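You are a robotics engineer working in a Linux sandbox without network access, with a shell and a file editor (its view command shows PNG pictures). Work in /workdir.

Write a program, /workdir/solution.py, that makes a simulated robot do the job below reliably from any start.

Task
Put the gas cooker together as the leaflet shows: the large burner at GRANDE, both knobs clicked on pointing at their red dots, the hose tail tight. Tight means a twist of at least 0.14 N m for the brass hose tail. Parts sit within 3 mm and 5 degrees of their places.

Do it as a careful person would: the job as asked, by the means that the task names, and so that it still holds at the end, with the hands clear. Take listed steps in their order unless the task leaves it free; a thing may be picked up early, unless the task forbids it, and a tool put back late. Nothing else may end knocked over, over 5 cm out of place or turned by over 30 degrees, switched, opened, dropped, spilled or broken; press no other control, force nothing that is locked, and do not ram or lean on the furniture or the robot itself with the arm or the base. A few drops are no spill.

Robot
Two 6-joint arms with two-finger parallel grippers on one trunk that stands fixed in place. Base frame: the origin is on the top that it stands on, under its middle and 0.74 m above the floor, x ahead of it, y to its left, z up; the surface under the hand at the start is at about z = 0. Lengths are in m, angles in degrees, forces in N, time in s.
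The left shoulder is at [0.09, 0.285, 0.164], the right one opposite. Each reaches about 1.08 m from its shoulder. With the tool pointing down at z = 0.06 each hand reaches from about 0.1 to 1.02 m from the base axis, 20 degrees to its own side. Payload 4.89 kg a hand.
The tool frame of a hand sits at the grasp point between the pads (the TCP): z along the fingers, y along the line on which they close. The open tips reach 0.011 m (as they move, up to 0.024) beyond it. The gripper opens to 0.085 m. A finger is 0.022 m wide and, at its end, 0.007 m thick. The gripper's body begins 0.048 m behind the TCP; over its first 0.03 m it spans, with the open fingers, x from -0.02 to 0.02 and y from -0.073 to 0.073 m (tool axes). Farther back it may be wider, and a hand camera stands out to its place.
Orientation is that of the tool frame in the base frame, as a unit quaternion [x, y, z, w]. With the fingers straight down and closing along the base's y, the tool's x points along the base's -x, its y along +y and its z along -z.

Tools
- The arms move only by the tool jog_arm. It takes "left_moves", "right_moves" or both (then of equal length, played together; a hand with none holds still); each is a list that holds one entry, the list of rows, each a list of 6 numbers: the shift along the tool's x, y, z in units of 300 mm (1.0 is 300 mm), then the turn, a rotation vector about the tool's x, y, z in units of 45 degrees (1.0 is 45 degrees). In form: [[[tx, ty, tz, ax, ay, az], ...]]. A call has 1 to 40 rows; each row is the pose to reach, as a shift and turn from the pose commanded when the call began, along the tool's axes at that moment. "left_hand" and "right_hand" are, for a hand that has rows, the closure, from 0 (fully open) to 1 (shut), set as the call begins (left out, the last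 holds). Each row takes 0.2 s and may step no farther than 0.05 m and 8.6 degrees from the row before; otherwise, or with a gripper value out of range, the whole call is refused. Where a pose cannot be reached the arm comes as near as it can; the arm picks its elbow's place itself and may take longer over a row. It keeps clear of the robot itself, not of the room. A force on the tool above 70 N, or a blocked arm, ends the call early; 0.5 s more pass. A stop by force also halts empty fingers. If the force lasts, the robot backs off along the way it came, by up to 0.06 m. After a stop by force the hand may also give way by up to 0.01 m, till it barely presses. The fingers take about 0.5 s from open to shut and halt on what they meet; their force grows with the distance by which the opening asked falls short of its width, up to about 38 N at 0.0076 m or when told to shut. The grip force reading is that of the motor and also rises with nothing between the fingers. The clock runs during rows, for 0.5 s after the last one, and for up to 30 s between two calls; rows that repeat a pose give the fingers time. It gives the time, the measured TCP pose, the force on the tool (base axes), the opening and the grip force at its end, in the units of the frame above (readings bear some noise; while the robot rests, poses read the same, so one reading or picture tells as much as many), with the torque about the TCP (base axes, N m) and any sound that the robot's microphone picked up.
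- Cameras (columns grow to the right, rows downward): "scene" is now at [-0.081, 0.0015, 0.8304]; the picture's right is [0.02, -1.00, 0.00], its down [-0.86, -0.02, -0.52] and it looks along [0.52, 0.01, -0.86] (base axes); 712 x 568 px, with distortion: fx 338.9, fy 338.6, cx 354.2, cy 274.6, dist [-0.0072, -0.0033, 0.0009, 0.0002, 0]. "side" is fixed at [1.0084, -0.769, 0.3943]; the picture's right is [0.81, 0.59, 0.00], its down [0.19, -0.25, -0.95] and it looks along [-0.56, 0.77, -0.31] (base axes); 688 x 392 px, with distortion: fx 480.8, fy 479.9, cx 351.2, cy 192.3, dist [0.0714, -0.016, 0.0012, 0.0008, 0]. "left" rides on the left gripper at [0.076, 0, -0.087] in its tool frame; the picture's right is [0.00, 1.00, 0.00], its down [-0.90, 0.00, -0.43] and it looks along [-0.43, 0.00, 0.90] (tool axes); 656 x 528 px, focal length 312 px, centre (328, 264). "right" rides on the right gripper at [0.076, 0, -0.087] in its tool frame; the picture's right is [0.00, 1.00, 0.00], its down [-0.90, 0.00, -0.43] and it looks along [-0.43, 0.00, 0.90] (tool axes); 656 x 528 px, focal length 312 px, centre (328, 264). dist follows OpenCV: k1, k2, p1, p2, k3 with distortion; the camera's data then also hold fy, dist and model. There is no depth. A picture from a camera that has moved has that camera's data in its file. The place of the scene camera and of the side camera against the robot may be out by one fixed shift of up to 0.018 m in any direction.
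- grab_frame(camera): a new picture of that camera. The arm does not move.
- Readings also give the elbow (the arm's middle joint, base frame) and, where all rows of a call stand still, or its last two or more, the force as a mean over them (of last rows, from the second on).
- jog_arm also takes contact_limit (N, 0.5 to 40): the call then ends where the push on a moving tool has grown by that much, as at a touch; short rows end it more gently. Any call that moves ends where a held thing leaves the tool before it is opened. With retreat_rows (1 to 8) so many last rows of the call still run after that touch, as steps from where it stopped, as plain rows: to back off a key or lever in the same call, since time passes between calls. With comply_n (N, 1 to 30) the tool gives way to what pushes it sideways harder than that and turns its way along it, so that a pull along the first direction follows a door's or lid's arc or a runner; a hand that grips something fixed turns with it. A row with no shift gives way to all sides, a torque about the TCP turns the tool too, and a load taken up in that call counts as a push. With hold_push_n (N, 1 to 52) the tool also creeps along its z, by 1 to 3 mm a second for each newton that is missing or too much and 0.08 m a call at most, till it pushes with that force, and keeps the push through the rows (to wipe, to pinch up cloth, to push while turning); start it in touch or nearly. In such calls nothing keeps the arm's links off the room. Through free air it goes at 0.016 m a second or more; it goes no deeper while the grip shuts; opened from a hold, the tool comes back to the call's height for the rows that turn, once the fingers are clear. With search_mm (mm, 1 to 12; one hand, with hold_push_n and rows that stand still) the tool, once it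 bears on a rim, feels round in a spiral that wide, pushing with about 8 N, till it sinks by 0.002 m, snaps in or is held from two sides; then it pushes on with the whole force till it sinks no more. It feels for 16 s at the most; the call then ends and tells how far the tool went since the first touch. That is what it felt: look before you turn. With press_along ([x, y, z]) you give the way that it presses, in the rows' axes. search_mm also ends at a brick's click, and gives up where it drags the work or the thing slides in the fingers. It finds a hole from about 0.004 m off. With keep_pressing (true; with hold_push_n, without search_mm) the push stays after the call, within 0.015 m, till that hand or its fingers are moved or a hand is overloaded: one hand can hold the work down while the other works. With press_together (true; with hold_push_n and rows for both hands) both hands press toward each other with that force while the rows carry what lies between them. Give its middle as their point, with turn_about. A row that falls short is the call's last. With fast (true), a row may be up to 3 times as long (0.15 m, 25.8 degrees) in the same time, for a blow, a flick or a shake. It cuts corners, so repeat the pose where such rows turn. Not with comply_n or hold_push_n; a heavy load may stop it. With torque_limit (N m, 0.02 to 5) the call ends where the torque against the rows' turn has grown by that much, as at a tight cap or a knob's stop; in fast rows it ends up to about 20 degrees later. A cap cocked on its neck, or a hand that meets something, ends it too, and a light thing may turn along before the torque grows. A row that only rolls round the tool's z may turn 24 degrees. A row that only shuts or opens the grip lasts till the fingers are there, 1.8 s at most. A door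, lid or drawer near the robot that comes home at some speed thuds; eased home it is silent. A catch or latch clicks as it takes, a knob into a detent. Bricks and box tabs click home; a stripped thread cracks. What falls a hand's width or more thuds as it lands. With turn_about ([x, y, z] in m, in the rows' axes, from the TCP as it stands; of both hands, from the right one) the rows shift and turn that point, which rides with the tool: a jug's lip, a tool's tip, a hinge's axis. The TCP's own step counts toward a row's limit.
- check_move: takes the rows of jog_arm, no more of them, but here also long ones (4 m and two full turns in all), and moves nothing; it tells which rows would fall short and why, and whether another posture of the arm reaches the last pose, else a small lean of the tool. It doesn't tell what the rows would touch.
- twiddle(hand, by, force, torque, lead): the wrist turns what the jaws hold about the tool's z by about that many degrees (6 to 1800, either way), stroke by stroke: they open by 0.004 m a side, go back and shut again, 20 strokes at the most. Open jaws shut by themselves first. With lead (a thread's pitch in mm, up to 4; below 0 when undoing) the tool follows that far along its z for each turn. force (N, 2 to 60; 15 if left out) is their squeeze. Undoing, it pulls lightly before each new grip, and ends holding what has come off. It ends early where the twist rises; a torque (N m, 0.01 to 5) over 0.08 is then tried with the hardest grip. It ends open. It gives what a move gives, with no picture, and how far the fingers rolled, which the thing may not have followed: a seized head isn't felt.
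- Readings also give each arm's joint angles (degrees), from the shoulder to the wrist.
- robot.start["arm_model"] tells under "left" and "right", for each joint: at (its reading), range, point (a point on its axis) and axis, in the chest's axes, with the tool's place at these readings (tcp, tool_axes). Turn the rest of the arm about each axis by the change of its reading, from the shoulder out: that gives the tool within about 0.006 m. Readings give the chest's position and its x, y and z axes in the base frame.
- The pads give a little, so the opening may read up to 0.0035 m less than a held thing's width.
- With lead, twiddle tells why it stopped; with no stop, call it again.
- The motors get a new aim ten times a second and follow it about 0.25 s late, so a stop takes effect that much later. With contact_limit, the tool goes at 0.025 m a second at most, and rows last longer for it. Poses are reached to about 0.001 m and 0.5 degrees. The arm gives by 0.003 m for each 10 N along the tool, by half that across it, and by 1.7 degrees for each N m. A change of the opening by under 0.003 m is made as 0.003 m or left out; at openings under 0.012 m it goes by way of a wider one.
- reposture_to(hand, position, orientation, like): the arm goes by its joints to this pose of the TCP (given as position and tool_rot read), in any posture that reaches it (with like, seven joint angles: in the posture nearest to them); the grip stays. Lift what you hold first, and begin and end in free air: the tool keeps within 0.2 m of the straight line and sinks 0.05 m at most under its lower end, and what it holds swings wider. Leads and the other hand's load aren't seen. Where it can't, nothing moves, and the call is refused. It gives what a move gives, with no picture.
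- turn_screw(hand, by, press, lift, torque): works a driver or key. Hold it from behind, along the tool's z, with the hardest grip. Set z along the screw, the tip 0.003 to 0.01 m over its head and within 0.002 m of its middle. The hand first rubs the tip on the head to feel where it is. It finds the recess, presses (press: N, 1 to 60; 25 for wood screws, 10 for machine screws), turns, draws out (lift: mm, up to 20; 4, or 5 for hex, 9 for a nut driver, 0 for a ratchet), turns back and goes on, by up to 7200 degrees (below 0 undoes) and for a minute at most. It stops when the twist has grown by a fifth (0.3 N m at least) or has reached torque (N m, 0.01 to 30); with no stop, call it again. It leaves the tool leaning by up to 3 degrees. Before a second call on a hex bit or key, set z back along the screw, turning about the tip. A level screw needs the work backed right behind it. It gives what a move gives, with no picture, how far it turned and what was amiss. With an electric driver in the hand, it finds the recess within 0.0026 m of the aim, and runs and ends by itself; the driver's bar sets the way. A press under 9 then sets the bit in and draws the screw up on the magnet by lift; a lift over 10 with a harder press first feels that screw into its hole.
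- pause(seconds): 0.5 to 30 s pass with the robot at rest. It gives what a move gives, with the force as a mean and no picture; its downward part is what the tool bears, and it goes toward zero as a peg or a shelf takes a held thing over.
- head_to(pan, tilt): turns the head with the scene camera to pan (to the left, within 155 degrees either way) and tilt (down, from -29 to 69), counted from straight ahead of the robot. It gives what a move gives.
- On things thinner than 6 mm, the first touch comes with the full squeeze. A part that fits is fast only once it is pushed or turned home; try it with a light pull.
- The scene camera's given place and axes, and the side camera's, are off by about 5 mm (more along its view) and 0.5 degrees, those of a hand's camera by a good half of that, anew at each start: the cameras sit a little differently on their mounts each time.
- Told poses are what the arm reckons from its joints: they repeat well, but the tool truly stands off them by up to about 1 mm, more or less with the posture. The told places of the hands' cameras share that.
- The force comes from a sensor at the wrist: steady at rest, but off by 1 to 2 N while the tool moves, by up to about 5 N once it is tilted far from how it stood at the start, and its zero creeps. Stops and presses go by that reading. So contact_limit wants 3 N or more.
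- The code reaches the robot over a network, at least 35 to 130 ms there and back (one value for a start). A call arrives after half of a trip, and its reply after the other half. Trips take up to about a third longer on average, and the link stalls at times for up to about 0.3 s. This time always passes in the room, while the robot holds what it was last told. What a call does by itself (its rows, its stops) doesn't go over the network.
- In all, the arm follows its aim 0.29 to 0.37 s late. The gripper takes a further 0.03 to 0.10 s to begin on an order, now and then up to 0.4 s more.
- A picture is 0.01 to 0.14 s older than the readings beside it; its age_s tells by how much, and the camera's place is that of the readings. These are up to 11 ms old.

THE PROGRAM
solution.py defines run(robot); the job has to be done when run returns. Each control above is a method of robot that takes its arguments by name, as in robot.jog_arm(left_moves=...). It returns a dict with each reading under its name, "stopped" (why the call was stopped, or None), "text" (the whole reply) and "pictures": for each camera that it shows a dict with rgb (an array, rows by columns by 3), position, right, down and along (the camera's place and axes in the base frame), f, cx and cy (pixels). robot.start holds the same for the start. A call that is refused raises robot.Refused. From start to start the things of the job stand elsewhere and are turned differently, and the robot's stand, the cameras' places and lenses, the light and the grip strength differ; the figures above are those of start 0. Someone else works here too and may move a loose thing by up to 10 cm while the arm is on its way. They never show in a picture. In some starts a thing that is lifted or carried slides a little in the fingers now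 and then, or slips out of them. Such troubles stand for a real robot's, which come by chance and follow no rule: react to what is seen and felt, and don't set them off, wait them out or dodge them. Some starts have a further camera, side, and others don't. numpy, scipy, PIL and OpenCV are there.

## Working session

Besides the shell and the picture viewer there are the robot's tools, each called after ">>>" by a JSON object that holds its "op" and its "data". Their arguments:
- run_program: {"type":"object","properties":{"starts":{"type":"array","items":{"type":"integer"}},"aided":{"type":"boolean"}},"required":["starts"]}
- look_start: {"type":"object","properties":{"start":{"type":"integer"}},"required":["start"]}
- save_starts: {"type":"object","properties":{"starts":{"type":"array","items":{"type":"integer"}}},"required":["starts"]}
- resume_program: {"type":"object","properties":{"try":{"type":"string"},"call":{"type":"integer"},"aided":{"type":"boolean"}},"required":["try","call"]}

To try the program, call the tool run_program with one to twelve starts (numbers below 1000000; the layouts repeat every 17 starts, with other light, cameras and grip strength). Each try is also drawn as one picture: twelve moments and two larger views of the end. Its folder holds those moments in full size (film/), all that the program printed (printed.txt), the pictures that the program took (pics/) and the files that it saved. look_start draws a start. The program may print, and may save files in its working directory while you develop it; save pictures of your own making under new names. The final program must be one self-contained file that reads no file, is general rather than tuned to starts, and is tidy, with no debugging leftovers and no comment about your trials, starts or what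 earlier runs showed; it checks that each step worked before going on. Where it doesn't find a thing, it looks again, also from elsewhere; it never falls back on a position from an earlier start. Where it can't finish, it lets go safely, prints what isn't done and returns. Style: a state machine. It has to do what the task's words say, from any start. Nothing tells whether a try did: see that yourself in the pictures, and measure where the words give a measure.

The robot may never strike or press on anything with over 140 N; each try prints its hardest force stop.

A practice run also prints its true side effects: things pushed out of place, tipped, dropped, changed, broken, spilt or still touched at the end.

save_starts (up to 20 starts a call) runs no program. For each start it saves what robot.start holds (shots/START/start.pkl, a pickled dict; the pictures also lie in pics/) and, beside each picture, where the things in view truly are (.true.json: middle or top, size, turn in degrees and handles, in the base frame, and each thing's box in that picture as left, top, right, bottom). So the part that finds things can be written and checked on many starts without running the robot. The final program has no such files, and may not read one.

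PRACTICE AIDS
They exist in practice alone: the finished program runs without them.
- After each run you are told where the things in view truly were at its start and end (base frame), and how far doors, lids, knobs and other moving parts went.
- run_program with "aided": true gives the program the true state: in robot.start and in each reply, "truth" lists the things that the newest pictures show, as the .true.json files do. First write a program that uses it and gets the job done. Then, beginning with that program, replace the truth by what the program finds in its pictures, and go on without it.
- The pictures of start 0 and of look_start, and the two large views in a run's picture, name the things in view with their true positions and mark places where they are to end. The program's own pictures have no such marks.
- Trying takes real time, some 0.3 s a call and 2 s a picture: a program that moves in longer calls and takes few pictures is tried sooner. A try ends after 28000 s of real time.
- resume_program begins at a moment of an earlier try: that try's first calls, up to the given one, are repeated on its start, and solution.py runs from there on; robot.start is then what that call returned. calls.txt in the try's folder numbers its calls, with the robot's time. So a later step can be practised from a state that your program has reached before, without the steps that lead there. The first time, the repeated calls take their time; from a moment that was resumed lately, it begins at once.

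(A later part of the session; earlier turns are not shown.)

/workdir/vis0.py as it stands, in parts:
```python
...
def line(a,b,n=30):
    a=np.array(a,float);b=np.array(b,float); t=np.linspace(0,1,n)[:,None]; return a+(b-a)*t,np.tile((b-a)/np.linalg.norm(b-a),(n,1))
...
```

>>> {"op": "run_program", "data": {"starts": [0,5]}}

```text
start 0: the program ran to its end; ended at 10 s after 8 calls; force stops 0; side effects: none; picture: runs/017_start0/film.png
truly, at the start (base frame, m): gas cooker body middle [0.502, -0.023, 0.04], turned 93.0 degrees; steel drip dish middle [0.573, -0.389, 0.01], turned 93.0 degrees; large burner head middle [0.535, -0.276, 0.017], turned 93.0 degrees; large brass flame ring middle [0.453, -0.28, 0.012], turned 93.0 degrees; large black burner cap middle [0.258, -0.308, 0.007], turned -151.0 degrees; black pan support middle [0.422, -0.401, 0.031], turned 93.0 degrees; steel drip dish middle [0.557, 0.34, 0.01], turned 90.0 degrees; small burner head middle [0.504, 0.243, 0.016], turned -57.0 degrees; small brass flame ring middle [0.443, 0.225, 0.012], turned 90.0 degrees; small black burner cap middle [0.302, 0.229, 0.009], turned 156.0 degrees; black pan support middle [0.405, 0.344, 0.031], turned 90.0 degrees; black cooker knob middle [0.615, -0.266, 0.015], turned 73.0 degrees; black cooker knob middle [0.605, 0.22, 0.015], turned 110.0 degrees; brass hose tail middle [0.627, 0.278, 0.023], turned 90.0 degrees; small burner tray middle [0.485, 0.3, 0.007], turned 90.0 degrees; gas cooker leaflet middle [0.182, -0.032, 0.133], turned 85.0 degrees
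truly, at the end (base frame, m): gas cooker body middle [0.502, -0.023, 0.04], turned 93.0 degrees; steel drip dish middle [0.573, -0.389, 0.01], turned 93.0 degrees; large burner head middle [0.535, -0.276, 0.017], turned 93.0 degrees; large brass flame ring middle [0.453, -0.28, 0.012], turned 93.0 degrees; large black burner cap middle [0.258, -0.308, 0.007], turned -151.0 degrees; black pan support middle [0.422, -0.401, 0.031], turned 93.0 degrees; steel drip dish middle [0.557, 0.34, 0.01], turned 90.0 degrees; small burner head middle [0.504, 0.243, 0.016], turned -57.0 degrees; small brass flame ring middle [0.443, 0.225, 0.012], turned 90.0 degrees; small black burner cap middle [0.302, 0.229, 0.009], turned 156.0 degrees; black pan support middle [0.405, 0.344, 0.031], turned 90.0 degrees; black cooker knob middle [0.615, -0.266, 0.015], turned 73.0 degrees; black cooker knob middle [0.605, 0.22, 0.015], turned 110.0 degrees; brass hose tail middle [0.627, 0.278, 0.023], turned 90.0 degrees; small burner tray middle [0.485, 0.3, 0.007], turned 90.0 degrees; gas cooker leaflet middle [0.182, -0.032, 0.133], turned 85.0 degrees

start 5: the program ran to its end; ended at 10 s after 8 calls; force stops 0; side effects: none; picture: runs/017_start5/film.png
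truly, at the start (base frame, m): gas cooker body middle [0.466, -0.024, 0.04], turned 87.0 degrees; steel drip dish middle [0.557, -0.4, 0.01], turned 90.0 degrees; large burner head middle [0.525, -0.285, 0.017], turned 90.0 degrees; large brass flame ring middle [0.423, -0.288, 0.012], turned -99.0 degrees; large black burner cap middle [0.303, -0.296, 0.01], turned 108.0 degrees; black pan support middle [0.405, -0.404, 0.031], turned 90.0 degrees; steel drip dish middle [0.557, 0.34, 0.01], turned 90.0 degrees; small burner head middle [0.525, 0.225, 0.017], turned 90.0 degrees; small brass flame ring middle [0.443, 0.225, 0.012], turned 90.0 degrees; small black burner cap middle [0.363, 0.225, 0.012], turned 90.0 degrees; black pan support middle [0.405, 0.344, 0.031], turned 90.0 degrees; black cooker knob middle [0.605, -0.28, 0.015], turned 70.0 degrees; black cooker knob middle [0.605, 0.22, 0.015], turned 110.0 degrees; brass hose tail middle [0.627, 0.278, 0.023], turned 90.0 degrees; small burner tray middle [0.485, 0.3, 0.007], turned 90.0 degrees; large burner tray middle [0.485, -0.36, 0.007], turned 90.0 degrees
truly, at the end (base frame, m): gas cooker body middle [0.466, -0.024, 0.04], turned 87.0 degrees; steel drip dish middle [0.557, -0.4, 0.01], turned 90.0 degrees; large burner head middle [0.525, -0.285, 0.017], turned 90.0 degrees; large brass flame ring middle [0.423, -0.288, 0.012], turned -99.0 degrees; large black burner cap middle [0.303, -0.296, 0.01], turned 108.0 degrees; black pan support middle [0.405, -0.404, 0.031], turned 90.0 degrees; steel drip dish middle [0.557, 0.34, 0.01], turned 90.0 degrees; small burner head middle [0.525, 0.225, 0.017], turned 90.0 degrees; small brass flame ring middle [0.443, 0.225, 0.012], turned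 90.0 degrees; small black burner cap middle [0.363, 0.225, 0.012], turned 90.0 degrees; black pan support middle [0.405, 0.344, 0.031], turned 90.0 degrees; black cooker knob middle [0.605, -0.28, 0.015], turned 70.0 degrees; black cooker knob middle [0.605, 0.22, 0.015], turned 110.0 degrees; brass hose tail middle [0.627, 0.278, 0.023], turned 90.0 degrees; small burner tray middle [0.485, 0.3, 0.007], turned 90.0 degrees; large burner tray middle [0.485, -0.36, 0.007], turned 90.0 degrees
```

```bash
cd /workdir && python3 - <<'E'
import cv2,numpy as np
a=cv2.imread('runs/017_start0/room.png'); b=cv2.imread('runs/017_start5/room.png')
h=a.shape[0]//2
im=np.vstack([a[:h],b[:h],a[h:]])
cv2.imwrite('view/a.png',cv2.resize(im,None,fx=0.75,fy=0.75,interpolation=cv2.INTER_AREA))
E
```

```text
(no output)
```

View /workdir/view/a.png

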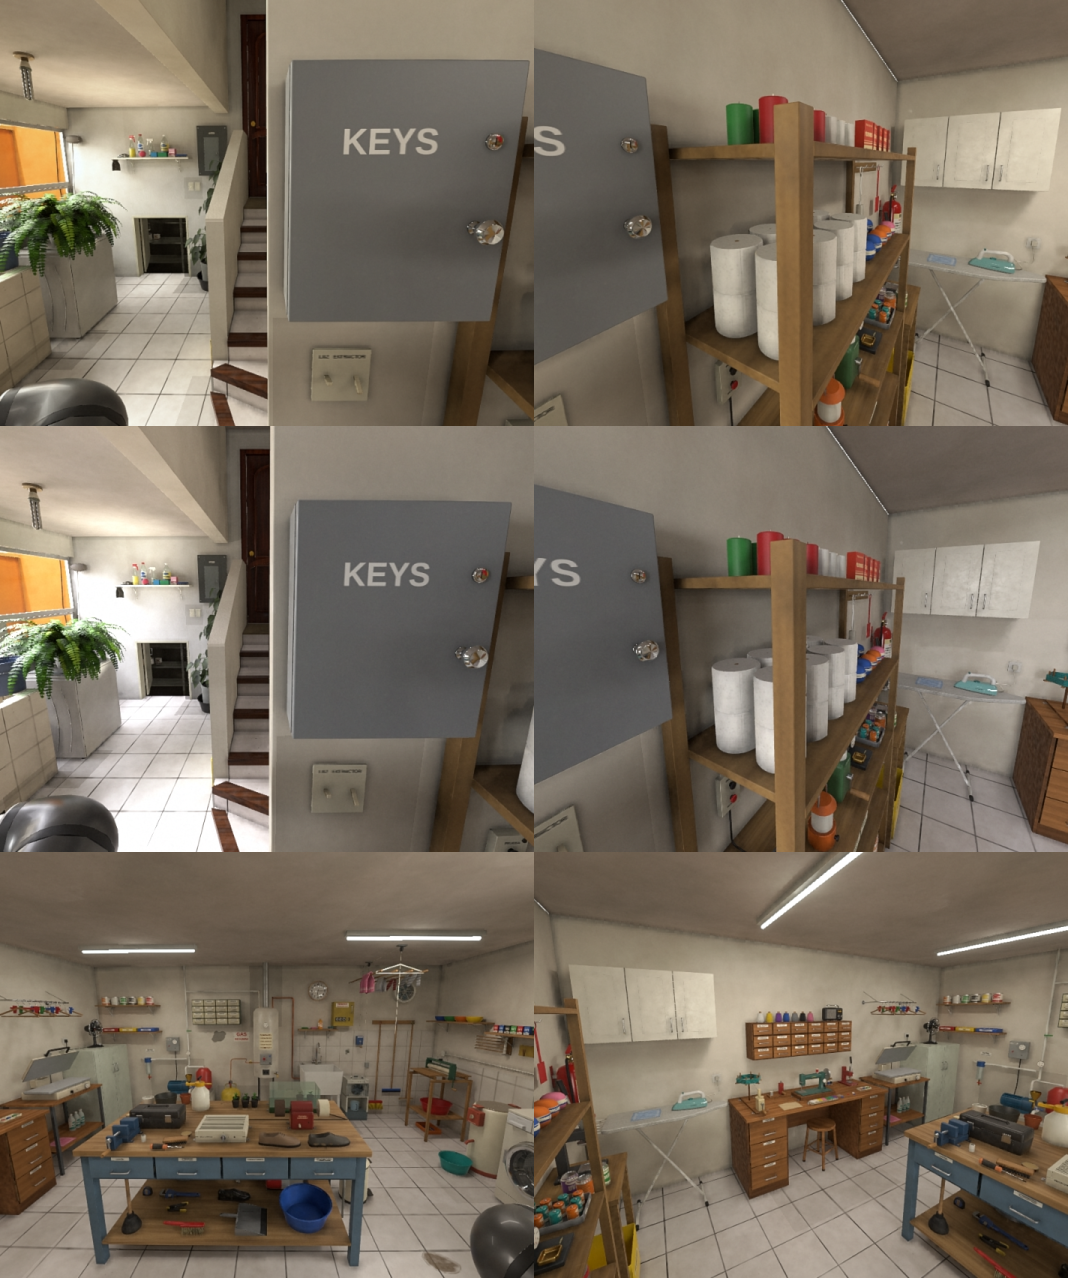

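```bash
cd /workdir && python3 - <<'E'
import pickle,cv2,numpy as np,glob
np.set_printoptions(precision=3,suppress=True)
ims=[]
for k in range(17):
    s=pickle.load(open(f'shots/{k}/start.pkl','rb')); p=s['pictures']['scene']
    R=np.array([p['right'],p['down'],p['along']]); C=np.array(p['position'])
    K=np.array([[p['f'],0,p['cx']],[0,p.get('fy',p['f']),p['cy']],[0,0,1]]); d=np.array(p.get('dist',[0]*5),float)
    xs=np.arange(0.9,-0.4,-0.006); ys=np.arange(0.9,-0.9,-0.006)
    P=np.stack(np.meshgrid(xs,ys,indexing='ij'),-1); P=np.dstack([P,0*P[...,0]]).reshape(-1,3)
    uv=cv2.projectPoints((P-C)@R.T,np.zeros(3),np.zeros(3),K,d)[0].reshape(len(xs),len(ys),2).astype(np.float32)
    im=cv2.remap(p['rgb'][:,:,::-1].copy(),uv,None,cv2.INTER_LINEAR)
    for y in (-0.6,0.6): cv2.line(im,(int((0.9-y)/0.006),0),(int((0.9-y)/0.006),999),(0,0,255),1)
    for x in (0.7,0): cv2.line(im,(0,int((0.9-x)/0.006)),(999,int((0.9-x)/0.006)),(0,0,255),1)
    cv2.putText(im,str(k),(5,20),0,0.7,(0,255,255),2)
    ims.append(im)
ims+= [0*ims[0]]*3
cv2.imwrite('view/a.png',np.vstack([np.hstack(ims[i:i+5]) for i in range(0,20,5)]))
for run in ('017_start0','017_start5'):
  for pan in (-90,-150):
    p=pickle.load(open(f'runs/{run}/room{pan}.pkl','rb')); print(run,pan,np.array(p['position']),np.array(p['along']),p['f'])
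E
```

```text
017_start0 -90 [-0.16  -0.114  0.918] [-0.002 -0.985 -0.174] 338.9
017_start0 -150 [-0.259 -0.057  0.918] [-0.852 -0.494 -0.174] 338.9
017_start5 -90 [-0.16  -0.114  0.918] [-0.001 -0.985 -0.173] 324.3
017_start5 -150 [-0.259 -0.057  0.918] [-0.852 -0.495 -0.173] 324.3
```

View /workdir/view/a.png

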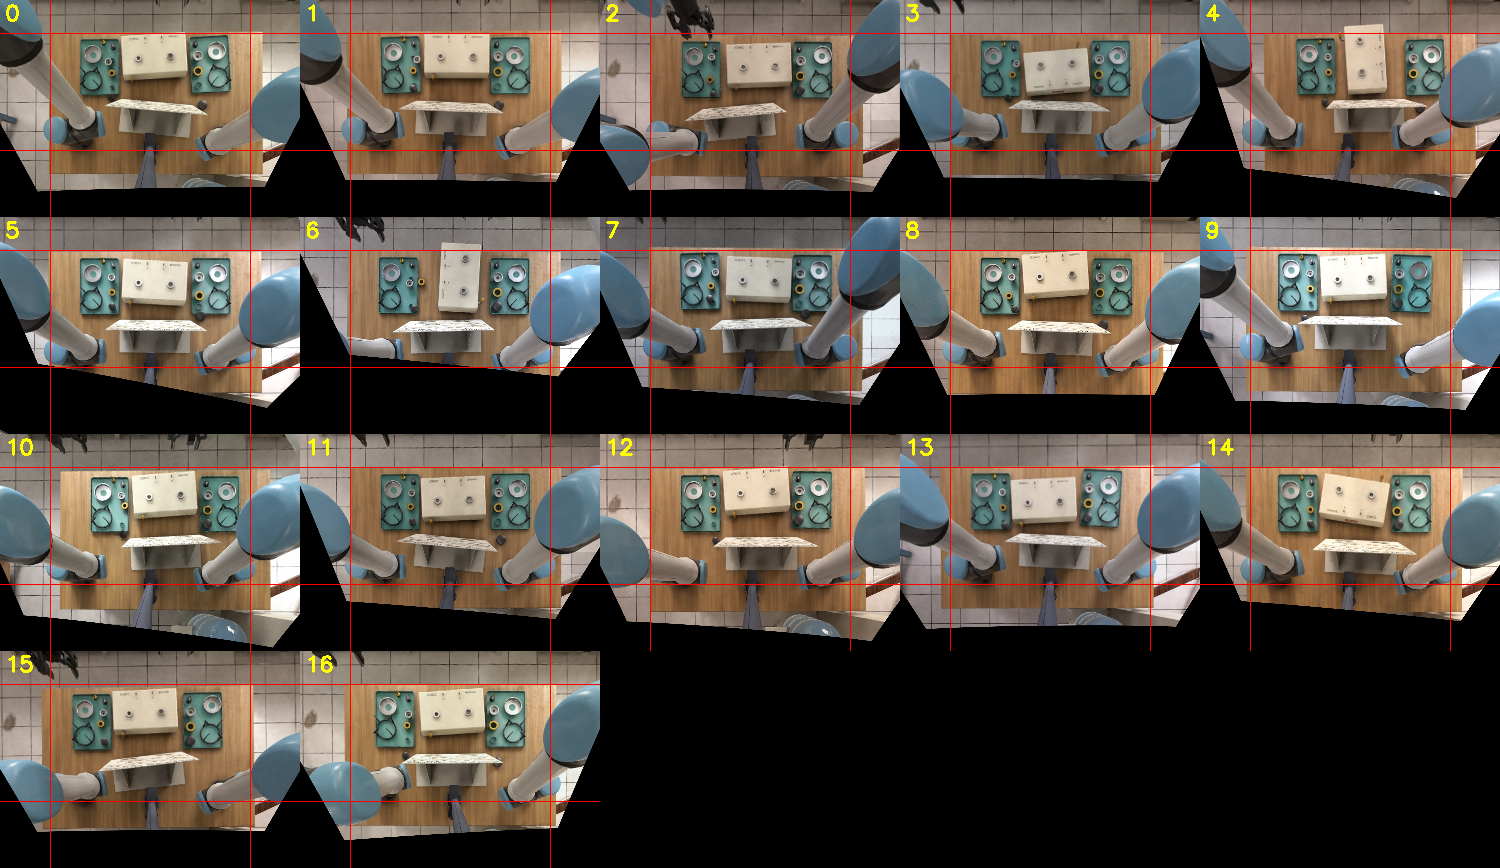

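```bash
cd /workdir && awk '/^TAKE the large burner.s pan/{f=1} f{print; n++} n>42{exit}' runs/016_start1/log.txt | cut -c1-215; echo; grep -B14 -A3 "has been moved" runs/016_start1/log.txt | cut -c1-200 | head -24
```

```text
TAKE the large burner's pan support cpu 25
   #215 t326 jog l n1 {'left_hand': 0.75} [ 376.7 -375.8  112.3] F [0.1, 0.2, 0.3] Tz 0.0 w 21.3 pan 59.3 j7 14.5 
   #216 t329 jog l n10 {'contact_limit': 5} [ 376.7 -375.3   71. ] F [0.4, 0.3, 0.1] Tz 0.0 w 21.3 pan 59.3 j7 14.0 
   #217 t330 jog l n3 {'left_hand': 1.0} [ 376.7 -375.2   71. ] F [-0.6, 1.9, 1.4] Tz 0.01 w 4.9 pan 59.3 j7 14.0 
   #218 t332 jog l n3  [ 376.3 -374.8   91.4] F [0.0, 0.6, -2.1] Tz -0.03 w 4.9 pan 59.3 j7 14.0 
CARRY the large burner's pan support cpu 25
   #219 t333 jog l n2  [ 376.4 -375.   140.1] F [0.2, 0.1, -1.9] Tz -0.03 w 4.9 pan 59.3 j7 14.0 
   #220 t335 jog l n7  [ 459.8 -104.1  174.8] F [-1.0, -5.2, 8.4] Tz -0.23 w 5.3 pan 40.8 j7 -4.8 
   #221 t336 jog l n1  [ 460.3 -103.6  175.2] F [-2.5, -7.3, 13.2] Tz -0.29 w 4.9 pan 40.9 j7 -5.1 
SET the large burner's pan support cpu 25
   #222 look 52
     fit  0.09 v1 (489.4,-133.3,108.0) y-1.1 t0.4 moved ('in axes', array([ 0.1,  0.1,  0. , -0. ,  0.2,  0. ]))
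     fit  0.17 v1 (488.8,-131.3,104.8) y-0.7 t1.5 moved ('in axes', array([ 2.8,  0.4,  3.9, -0.4, -0.8, -0.3]))
  TROUBLE it is not seen in the fingers
RECOVER the large burner's pan support cpu 26
   #223 t340 jog l n7  [ 379.  -373.1  127.7] F [-0.1, 0.8, -1.6] Tz -0.01 w 4.9 pan 59.0 j7 14.2 
   #224 t341 jog l n1  [ 376.5 -375.1  101.8] F [-0.2, -0.1, -1.5] Tz 0.0 w 4.9 pan 59.3 j7 14.0 
   #225 t343 jog l n8 {'contact_limit': 4} [ 376.8 -375.3   70. ] F [0.1, 0.8, -1.5] Tz 0.0 w 4.9 pan 59.2 j7 13.9 
   #226 t345 jog l n3 {'left_hand': 0.75} [ 376.8 -375.3   70. ] F [0.6, 0.9, 0.2] Tz 0.0 w 20.9 pan 59.2 j7 13.9 
   #227 t346 jog l n4  [ 376.4 -375.2  114.6] F [0.2, 0.4, -0.2] Tz -0.03 w 20.9 pan 59.2 j7 13.9 
NEXT the large burner's pan support cpu 26
FIND the large burner's pan support cpu 26
   #228 t350 jog l n14 {'left_hand': 0.0} [ 435.  -355.7  160.5] F [0.2, 0.4, -0.1] Tz -0.03 w 84.7 pan 52.4 j7 112.9 
   #229 t351 jog l n1  [ 435.  -355.8  160.6] F [0.2, 0.6, -0.1] Tz -0.02 w 84.7 pan 52.4 j7 112.9 
   #230 look 53
     fit  0.38 v1 (440.0,-437.3,8.3) y2.8 t2.6 moved [ 0.2 -0.2  5.3 -1.1 -2.3  0.1]
     fit  0.05 v1 (370.0,-441.9,1.7) y8.4 t1.4 moved [ 0.1 -0.7 -1.3 -0.9 -1.1  0.3]
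     fit  0.03 v1 (515.6,-358.9,3.6) y81.3 t1.9 moved [0.2 0.3 0.6 1.4 1.3 0.5]
  TROUBLE it is not where it was seen
RECOVER the large burner's pan support cpu 27
NEXT the large burner's pan support cpu 27
   #231 t357 jog l n20 {'left_hand': 0.0} [527.9 391.2 298.1] F [1.0, 0.1, 0.0] Tz -0.04 w 84.7 pan -17.2 j7 42.5 
   #232 t358 jog l n1  [528.7 390.9 300.4] F [0.6, 0.4, -0.2] Tz -0.02 w 84.7 pan -17.1 j7 42.5 
   #233 t358 jog l n1  [528.7 390.9 300.4] F [0.7, 0.4, -0.4] Tz -0.03 w 84.7 pan -17.1 j7 42.5 
   #234 look 54
     fit  0.82 v1 (494.2,283.2,-0.0) y2.2 t0.0 moved [ 2.2 -4.8 -0.   0.   0.   2.2]
     fit  0.69 v1 (412.4,325.8,2.8) y1.5 t0.1 moved [-0.6  0.8 -0.2  0.  -0.   1.5]
     fit  0.07 v1 (733.1,330.1,2.4) y45.0 t1.1 moved [-1.2 -0.  -0.6  0.7  0.8  0.6]
     fit  0.05 v1 (534.9,632.1,2.1) y44.8 t3.2 moved [-0.  -2.7 -0.9 -2.3  2.2  0.4]
     fit  0.05 v1 (737.9,436.9,3.5) y47.9 t0.4 moved [ 1.3 -0.1  0.5 -0.2 -0.4 -0.6]
   #235 t363 jog l n9 {'left_hand': 0.0} [244.7 250.5 491. ] F [0.3, 0.0, -0.5] Tz -0.02 w 84.7 pan 10.2 j7 10.1 
   #236 t365 jog r n10 {'right_hand': 0.0} [ 558.2 -340.7  299.6] F [0.9, -0.4, -0.5] Tz -0.02 w 85.1 pan -5.9 j7 -5.7 
   #237 t366 jog r n1  [ 557.9 -340.6  299.7] F [0.8, -0.4, -0.4] Tz -0.02 w 85.1 pan -5.9 j7 -5.7 

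NEXT the large burner's knob cpu 39
   #303 t478 jog r n14 {'right_hand': 0.0} [ 246.  -251.   490.3] F [1.1, 0.2, -0.8] Tz -0.03 w 85.1 pan 9.7 j7 9.9 
FIND the small burner's knob cpu 39
   #304 t481 jog l n15 {'left_hand': 0.0} [673.  204.8  90.5] F [0.0, 0.4, -0.2] Tz 0.0 w 84.7 pan 6.9 j7 6.8 
   #305 t482 jog l n1  [673.  204.8  90.6] F [-0.2, 0.6, -0.3] Tz 0.01 w 84.7 pan 6.9 j7 6.8 
   #306 look 69
     fit  0.69 v1 (614.8,206.8,2.9) y112.1 t1.0 moved [ 0.2 -0.8  0.3 -0.4  1.1  1.8]
APPROACH the small burner's knob cpu 39
     grip cost 0.4 own 0.0 lean 0 yaw 22 open 28 cpu 0.0
   #307 t484 jog l n4 {'left_hand': 0.67} [614.4 207.6  84. ] F [0.4, 0.0, -0.1] Tz -0.02 w 28.1 pan 7.6 j7 29.8 
   #308 look 70
     fit  0.86 v1 (564.1,283.7,3.2) y108.2 t0.8 moved [-0.8  1.   0.2  0.2  0.8 -4.4]
     fit  0.20 v1 (711.5,160.0,2.5) y39.0 t0.2 moved [-0.1  1.7 -0.5  0.1  0.2 -4.3]
     fit  0.00 v1 (750.7,246.1,3.9) y0.0 t0.8 moved [ 2.  -0.7  0.9  0.3  0.7  0. ]
  TROUBLE it has been moved
RECOVER the small burner's knob cpu 39
   #309 t486 jog l n4  [614.3 207.5 129.4] F [-0.2, 0.2, -0.5] Tz -0.02 w 28.1 pan 7.6 j7 29.8 
NEXT the small burner's knob cpu 39
```

```bash
cd /workdir && grep -B8 -A3 "fingers met" runs/016_start2/log.txt | cut -c1-200;  awk '/^SET the hose/{f=1} f{print; n++} n>26{exit}' runs/016_start2/log.txt | cut -c1-215; grep "fit cooker" runs/016_start2/log.txt | awk '{print $3,$5,$6}' | tr '\n' ';'
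```

```text
   #188 t281 jog l n2 {'left_hand': 0.32} [335.3 223.9  75.8] F [0.0, -0.5, 1.1] Tz 0.0 w 58.0 pan 11.7 j7 -78.7 
   #189 look 44
     fit  0.56 v1 (333.8,223.6,4.1) y-0.0 t9.1 moved [-0.2  0.4 -0.2 -0.2  0.7 -0. ]
     fit  0.61 v3 (334.1,223.2,3.9) y0.1 t8.8 moved [ 0.3 -0.4 -0.2  0.1 -1.   0.1]
     grip cost 2.3 own 0.6 lean 8 yaw -90 open 58 cpu 0.1
TAKE the small burner cap cpu 24
   #190 t283 jog l n1 {'left_hand': 0.32} [335.3 223.8  70.8] F [-0.6, -0.3, 1.3] Tz 0.02 w 58.0 pan 11.2 j7 -78.5 
   #191 t286 jog l n10 {'contact_limit': 5} [334.6 224.3  31.7] F [-1.0, -0.7, 3.1] Tz 0.01 w 58.0 pan 11.3 j7 -78.9 ["stopped in row 10 (left hand): the force on the tool changed by as much as was as
  TROUBLE the fingers met something
RECOVER the small burner cap cpu 24
   #192 t287 jog l n5  [334.4 224.2  76.3] F [-0.3, -0.3, 1.1] Tz 0.01 w 58.0 pan 11.3 j7 -79.0 
NEXT the small burner cap cpu 24
SET the hose tail cpu 37
   #327 look 71
     fit  0.29 v1 (366.1,76.7,103.5) y-28.2 t0.6 moved ('in axes', array([ 0.2, -0. ,  0.2, -0. , -0.5, -0. ]))
     fit  0.35 v1 (365.6,77.0,103.3) y-28.2 t0.7 moved ('in axes', array([ 0.7, -0.1,  0.4, -0.1,  0.5, -0. ]))
     fit cooker 0.32 v1 (485.1,-39.2,0.0) y92.1 t0.0 moved [ 0.2 -0.3  0.  -0.   0.   0.1]
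   #328 t499 jog l n4  [346.6  85.5 109.5] F [-0.1, -0.9, 1.6] Tz 0.01 w 22.8 pan 31.7 j7 3.5 
   #329 t501 jog l n7 {'contact_limit': 5} [346.7  85.1 100.4] F [-0.4, -0.9, 2.0] Tz 0.02 w 22.8 pan 31.7 j7 3.5 ["stopped in row 5 (left hand): the force on the tool changed by as much as was asked; the commanded 
  misfit [0.6 4.9 0.1 0. ]
SCREW the hose tail cpu 38
   #330 t561 twi l n0 {'by': 1800, 'lead': 1.25, 'torque': 0.25} [346.7  85.3  96.1] F [-0.2, -0.6, 1.9] Tz 0.02 w 34.8 pan 32.1 j7 -145.7 ['fingers rolled: 1050.0', 'strokes: 7']
   #331 t603 twi l n0 {'by': 1800, 'lead': 1.25, 'torque': 0.25} [346.7  84.6  94.8] F [-0.2, -0.9, 2.0] Tz 0.01 w 35.2 pan 32.2 j7 -21.3 ['fingers rolled: 393.0', 'strokes: 5', 'stopped: the twist at the wrist rose
  misfit [0.6 4.9 0.1 0. ]
RELEASE the hose tail cpu 38
   #332 t604 jog l n3 {'left_hand': 0.61} [346.7  84.6  94.8] F [0.0, -0.5, 2.2] Tz 0.01 w 31.9 pan 32.2 j7 -21.3 
   #333 t606 jog l n6  [346.2  84.6 139.7] F [-0.2, -0.8, 1.5] Tz 0.0 w 31.9 pan 32.2 j7 -21.3 
CHECK the hose tail cpu 38
   #334 t608 jog l n3 {'left_hand': 0.0} [346.2  84.6 139.7] F [-0.2, -0.8, 1.5] Tz 0.0 w 85.2 pan 32.2 j7 -21.3 
   #335 look 72
     fit cooker 0.38 v1 (485.9,-37.1,0.0) y92.1 t0.0 moved [ 2.1 -0.8  0.   0.   0.   0. ]
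     fit  0.51 v1 (346.2,85.0,67.3) y-53.5 t0.6 moved [-0.1 -0.3 -0.1 -0.8  0.3 -0. ]
  TROUBLE it does not sit in its place
RECOVER the hose tail cpu 38
   #336 t610 jog l n4  [346.5  84.3 184.7] F [-0.2, -0.3, 1.6] Tz 0.01 w 85.2 pan 32.2 j7 -21.3 
NEXT the hose tail cpu 38
FIND the hose tail cpu 38
   #337 t611 jog l n2 {'left_hand': 0.0} [375.   35.  172.4] F [-0.6, -0.2, 0.5] Tz 0.0 w 85.2 pan 37.2 j7 -22.3 
   #338 t612 jog l n1  [375.4  34.7 173. ] F [-0.3, -0.8, 1.2] Tz -0.02 w 85.2 pan 37.1 j7 -22.3 
0.61 (481.7,-43.8,-0.0) y92.4;0.53 (483.3,-41.3,-0.0) y92.0;0.62 (485.0,-39.5,0.0) y92.0;0.65 (485.0,-39.7,0.0) y92.0;0.57 (486.3,-40.3,0.0) y92.3;0.47 (485.5,-39.2,0.0) y92.3;0.64 (485.0,-39.2,0.0) y92.2;0.82 (485.2,-39.7,0.0) y92.3;0.66 (485.2,-39.6,0.0) y92.4;0.79 (484.8,-39.5,0.0) y92.1;0.77 (485.1,-39.4,0.0) y92.0;0.74 (485.1,-39.6,0.0) y92.1;0.66 (485.2,-39.3,0.0) y92.0;0.59 (485.5,-39.7,0.0) y92.3;0.50 (485.4,-39.4,0.0) y92.3;0.54 (485.4,-40.1,0.0) y92.3;0.56 (485.1,-39.9,0.0) y92.3;0.71 (485.1,-39.8,0.0) y92.1;0.69 (485.1,-39.7,0.0) y92.0;0.64 (485.2,-39.7,0.0) y92.1;0.80 (484.9,-40.0,0.0) y92.2;0.64 (485.4,-39.7,0.0) y92.2;0.69 (485.4,-39.8,0.0) y92.2;0.69 (484.9,-39.7,0.0) y92.1;0.82 (485.2,-39.8,0.0) y92.1;0.52 (484.8,-39.4,0.0) y92.0;0.18 (484.8,-38.9,0.0) y92.0;0.32 (485.1,-39.2,0.0) y92.1;0.38 (485.9,-37.1,0.0) y92.1;
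```

```bash
cd /workdir && grep -n -A12 "^SLIDE" runs/016_start2/log.txt | cut -c1-190 | tail -n +14 | head -60; grep -h "fit  0.9" runs/016_start2/log.txt | cut -c1-80
```

```text
     fit  0.99 v1 (266.7,76.3,-0.0) y5.5 t0.0 moved [-1.1  2.5 -0.  -0.  -0.  -0
     fit  0.99 v1 (270.5,82.0,0.0) y5.2 t0.0 moved [ 2.  -4.2  0.  -0.   0.  -0.
     fit  0.97 v1 (269.2,79.9,0.0) y5.2 t0.0 moved [ 1.2 -0.2  0.   0.   0.  -0.
     fit  0.97 v1 (272.2,80.2,-0.0) y5.5 t0.0 moved [-1.8  0.4 -0.  -0.  -0.  -0
     fit  0.98 v1 (271.6,21.8,-0.0) y5.5 t0.0 moved [-2.2  2.  -0.  -0.  -0.  -0
```

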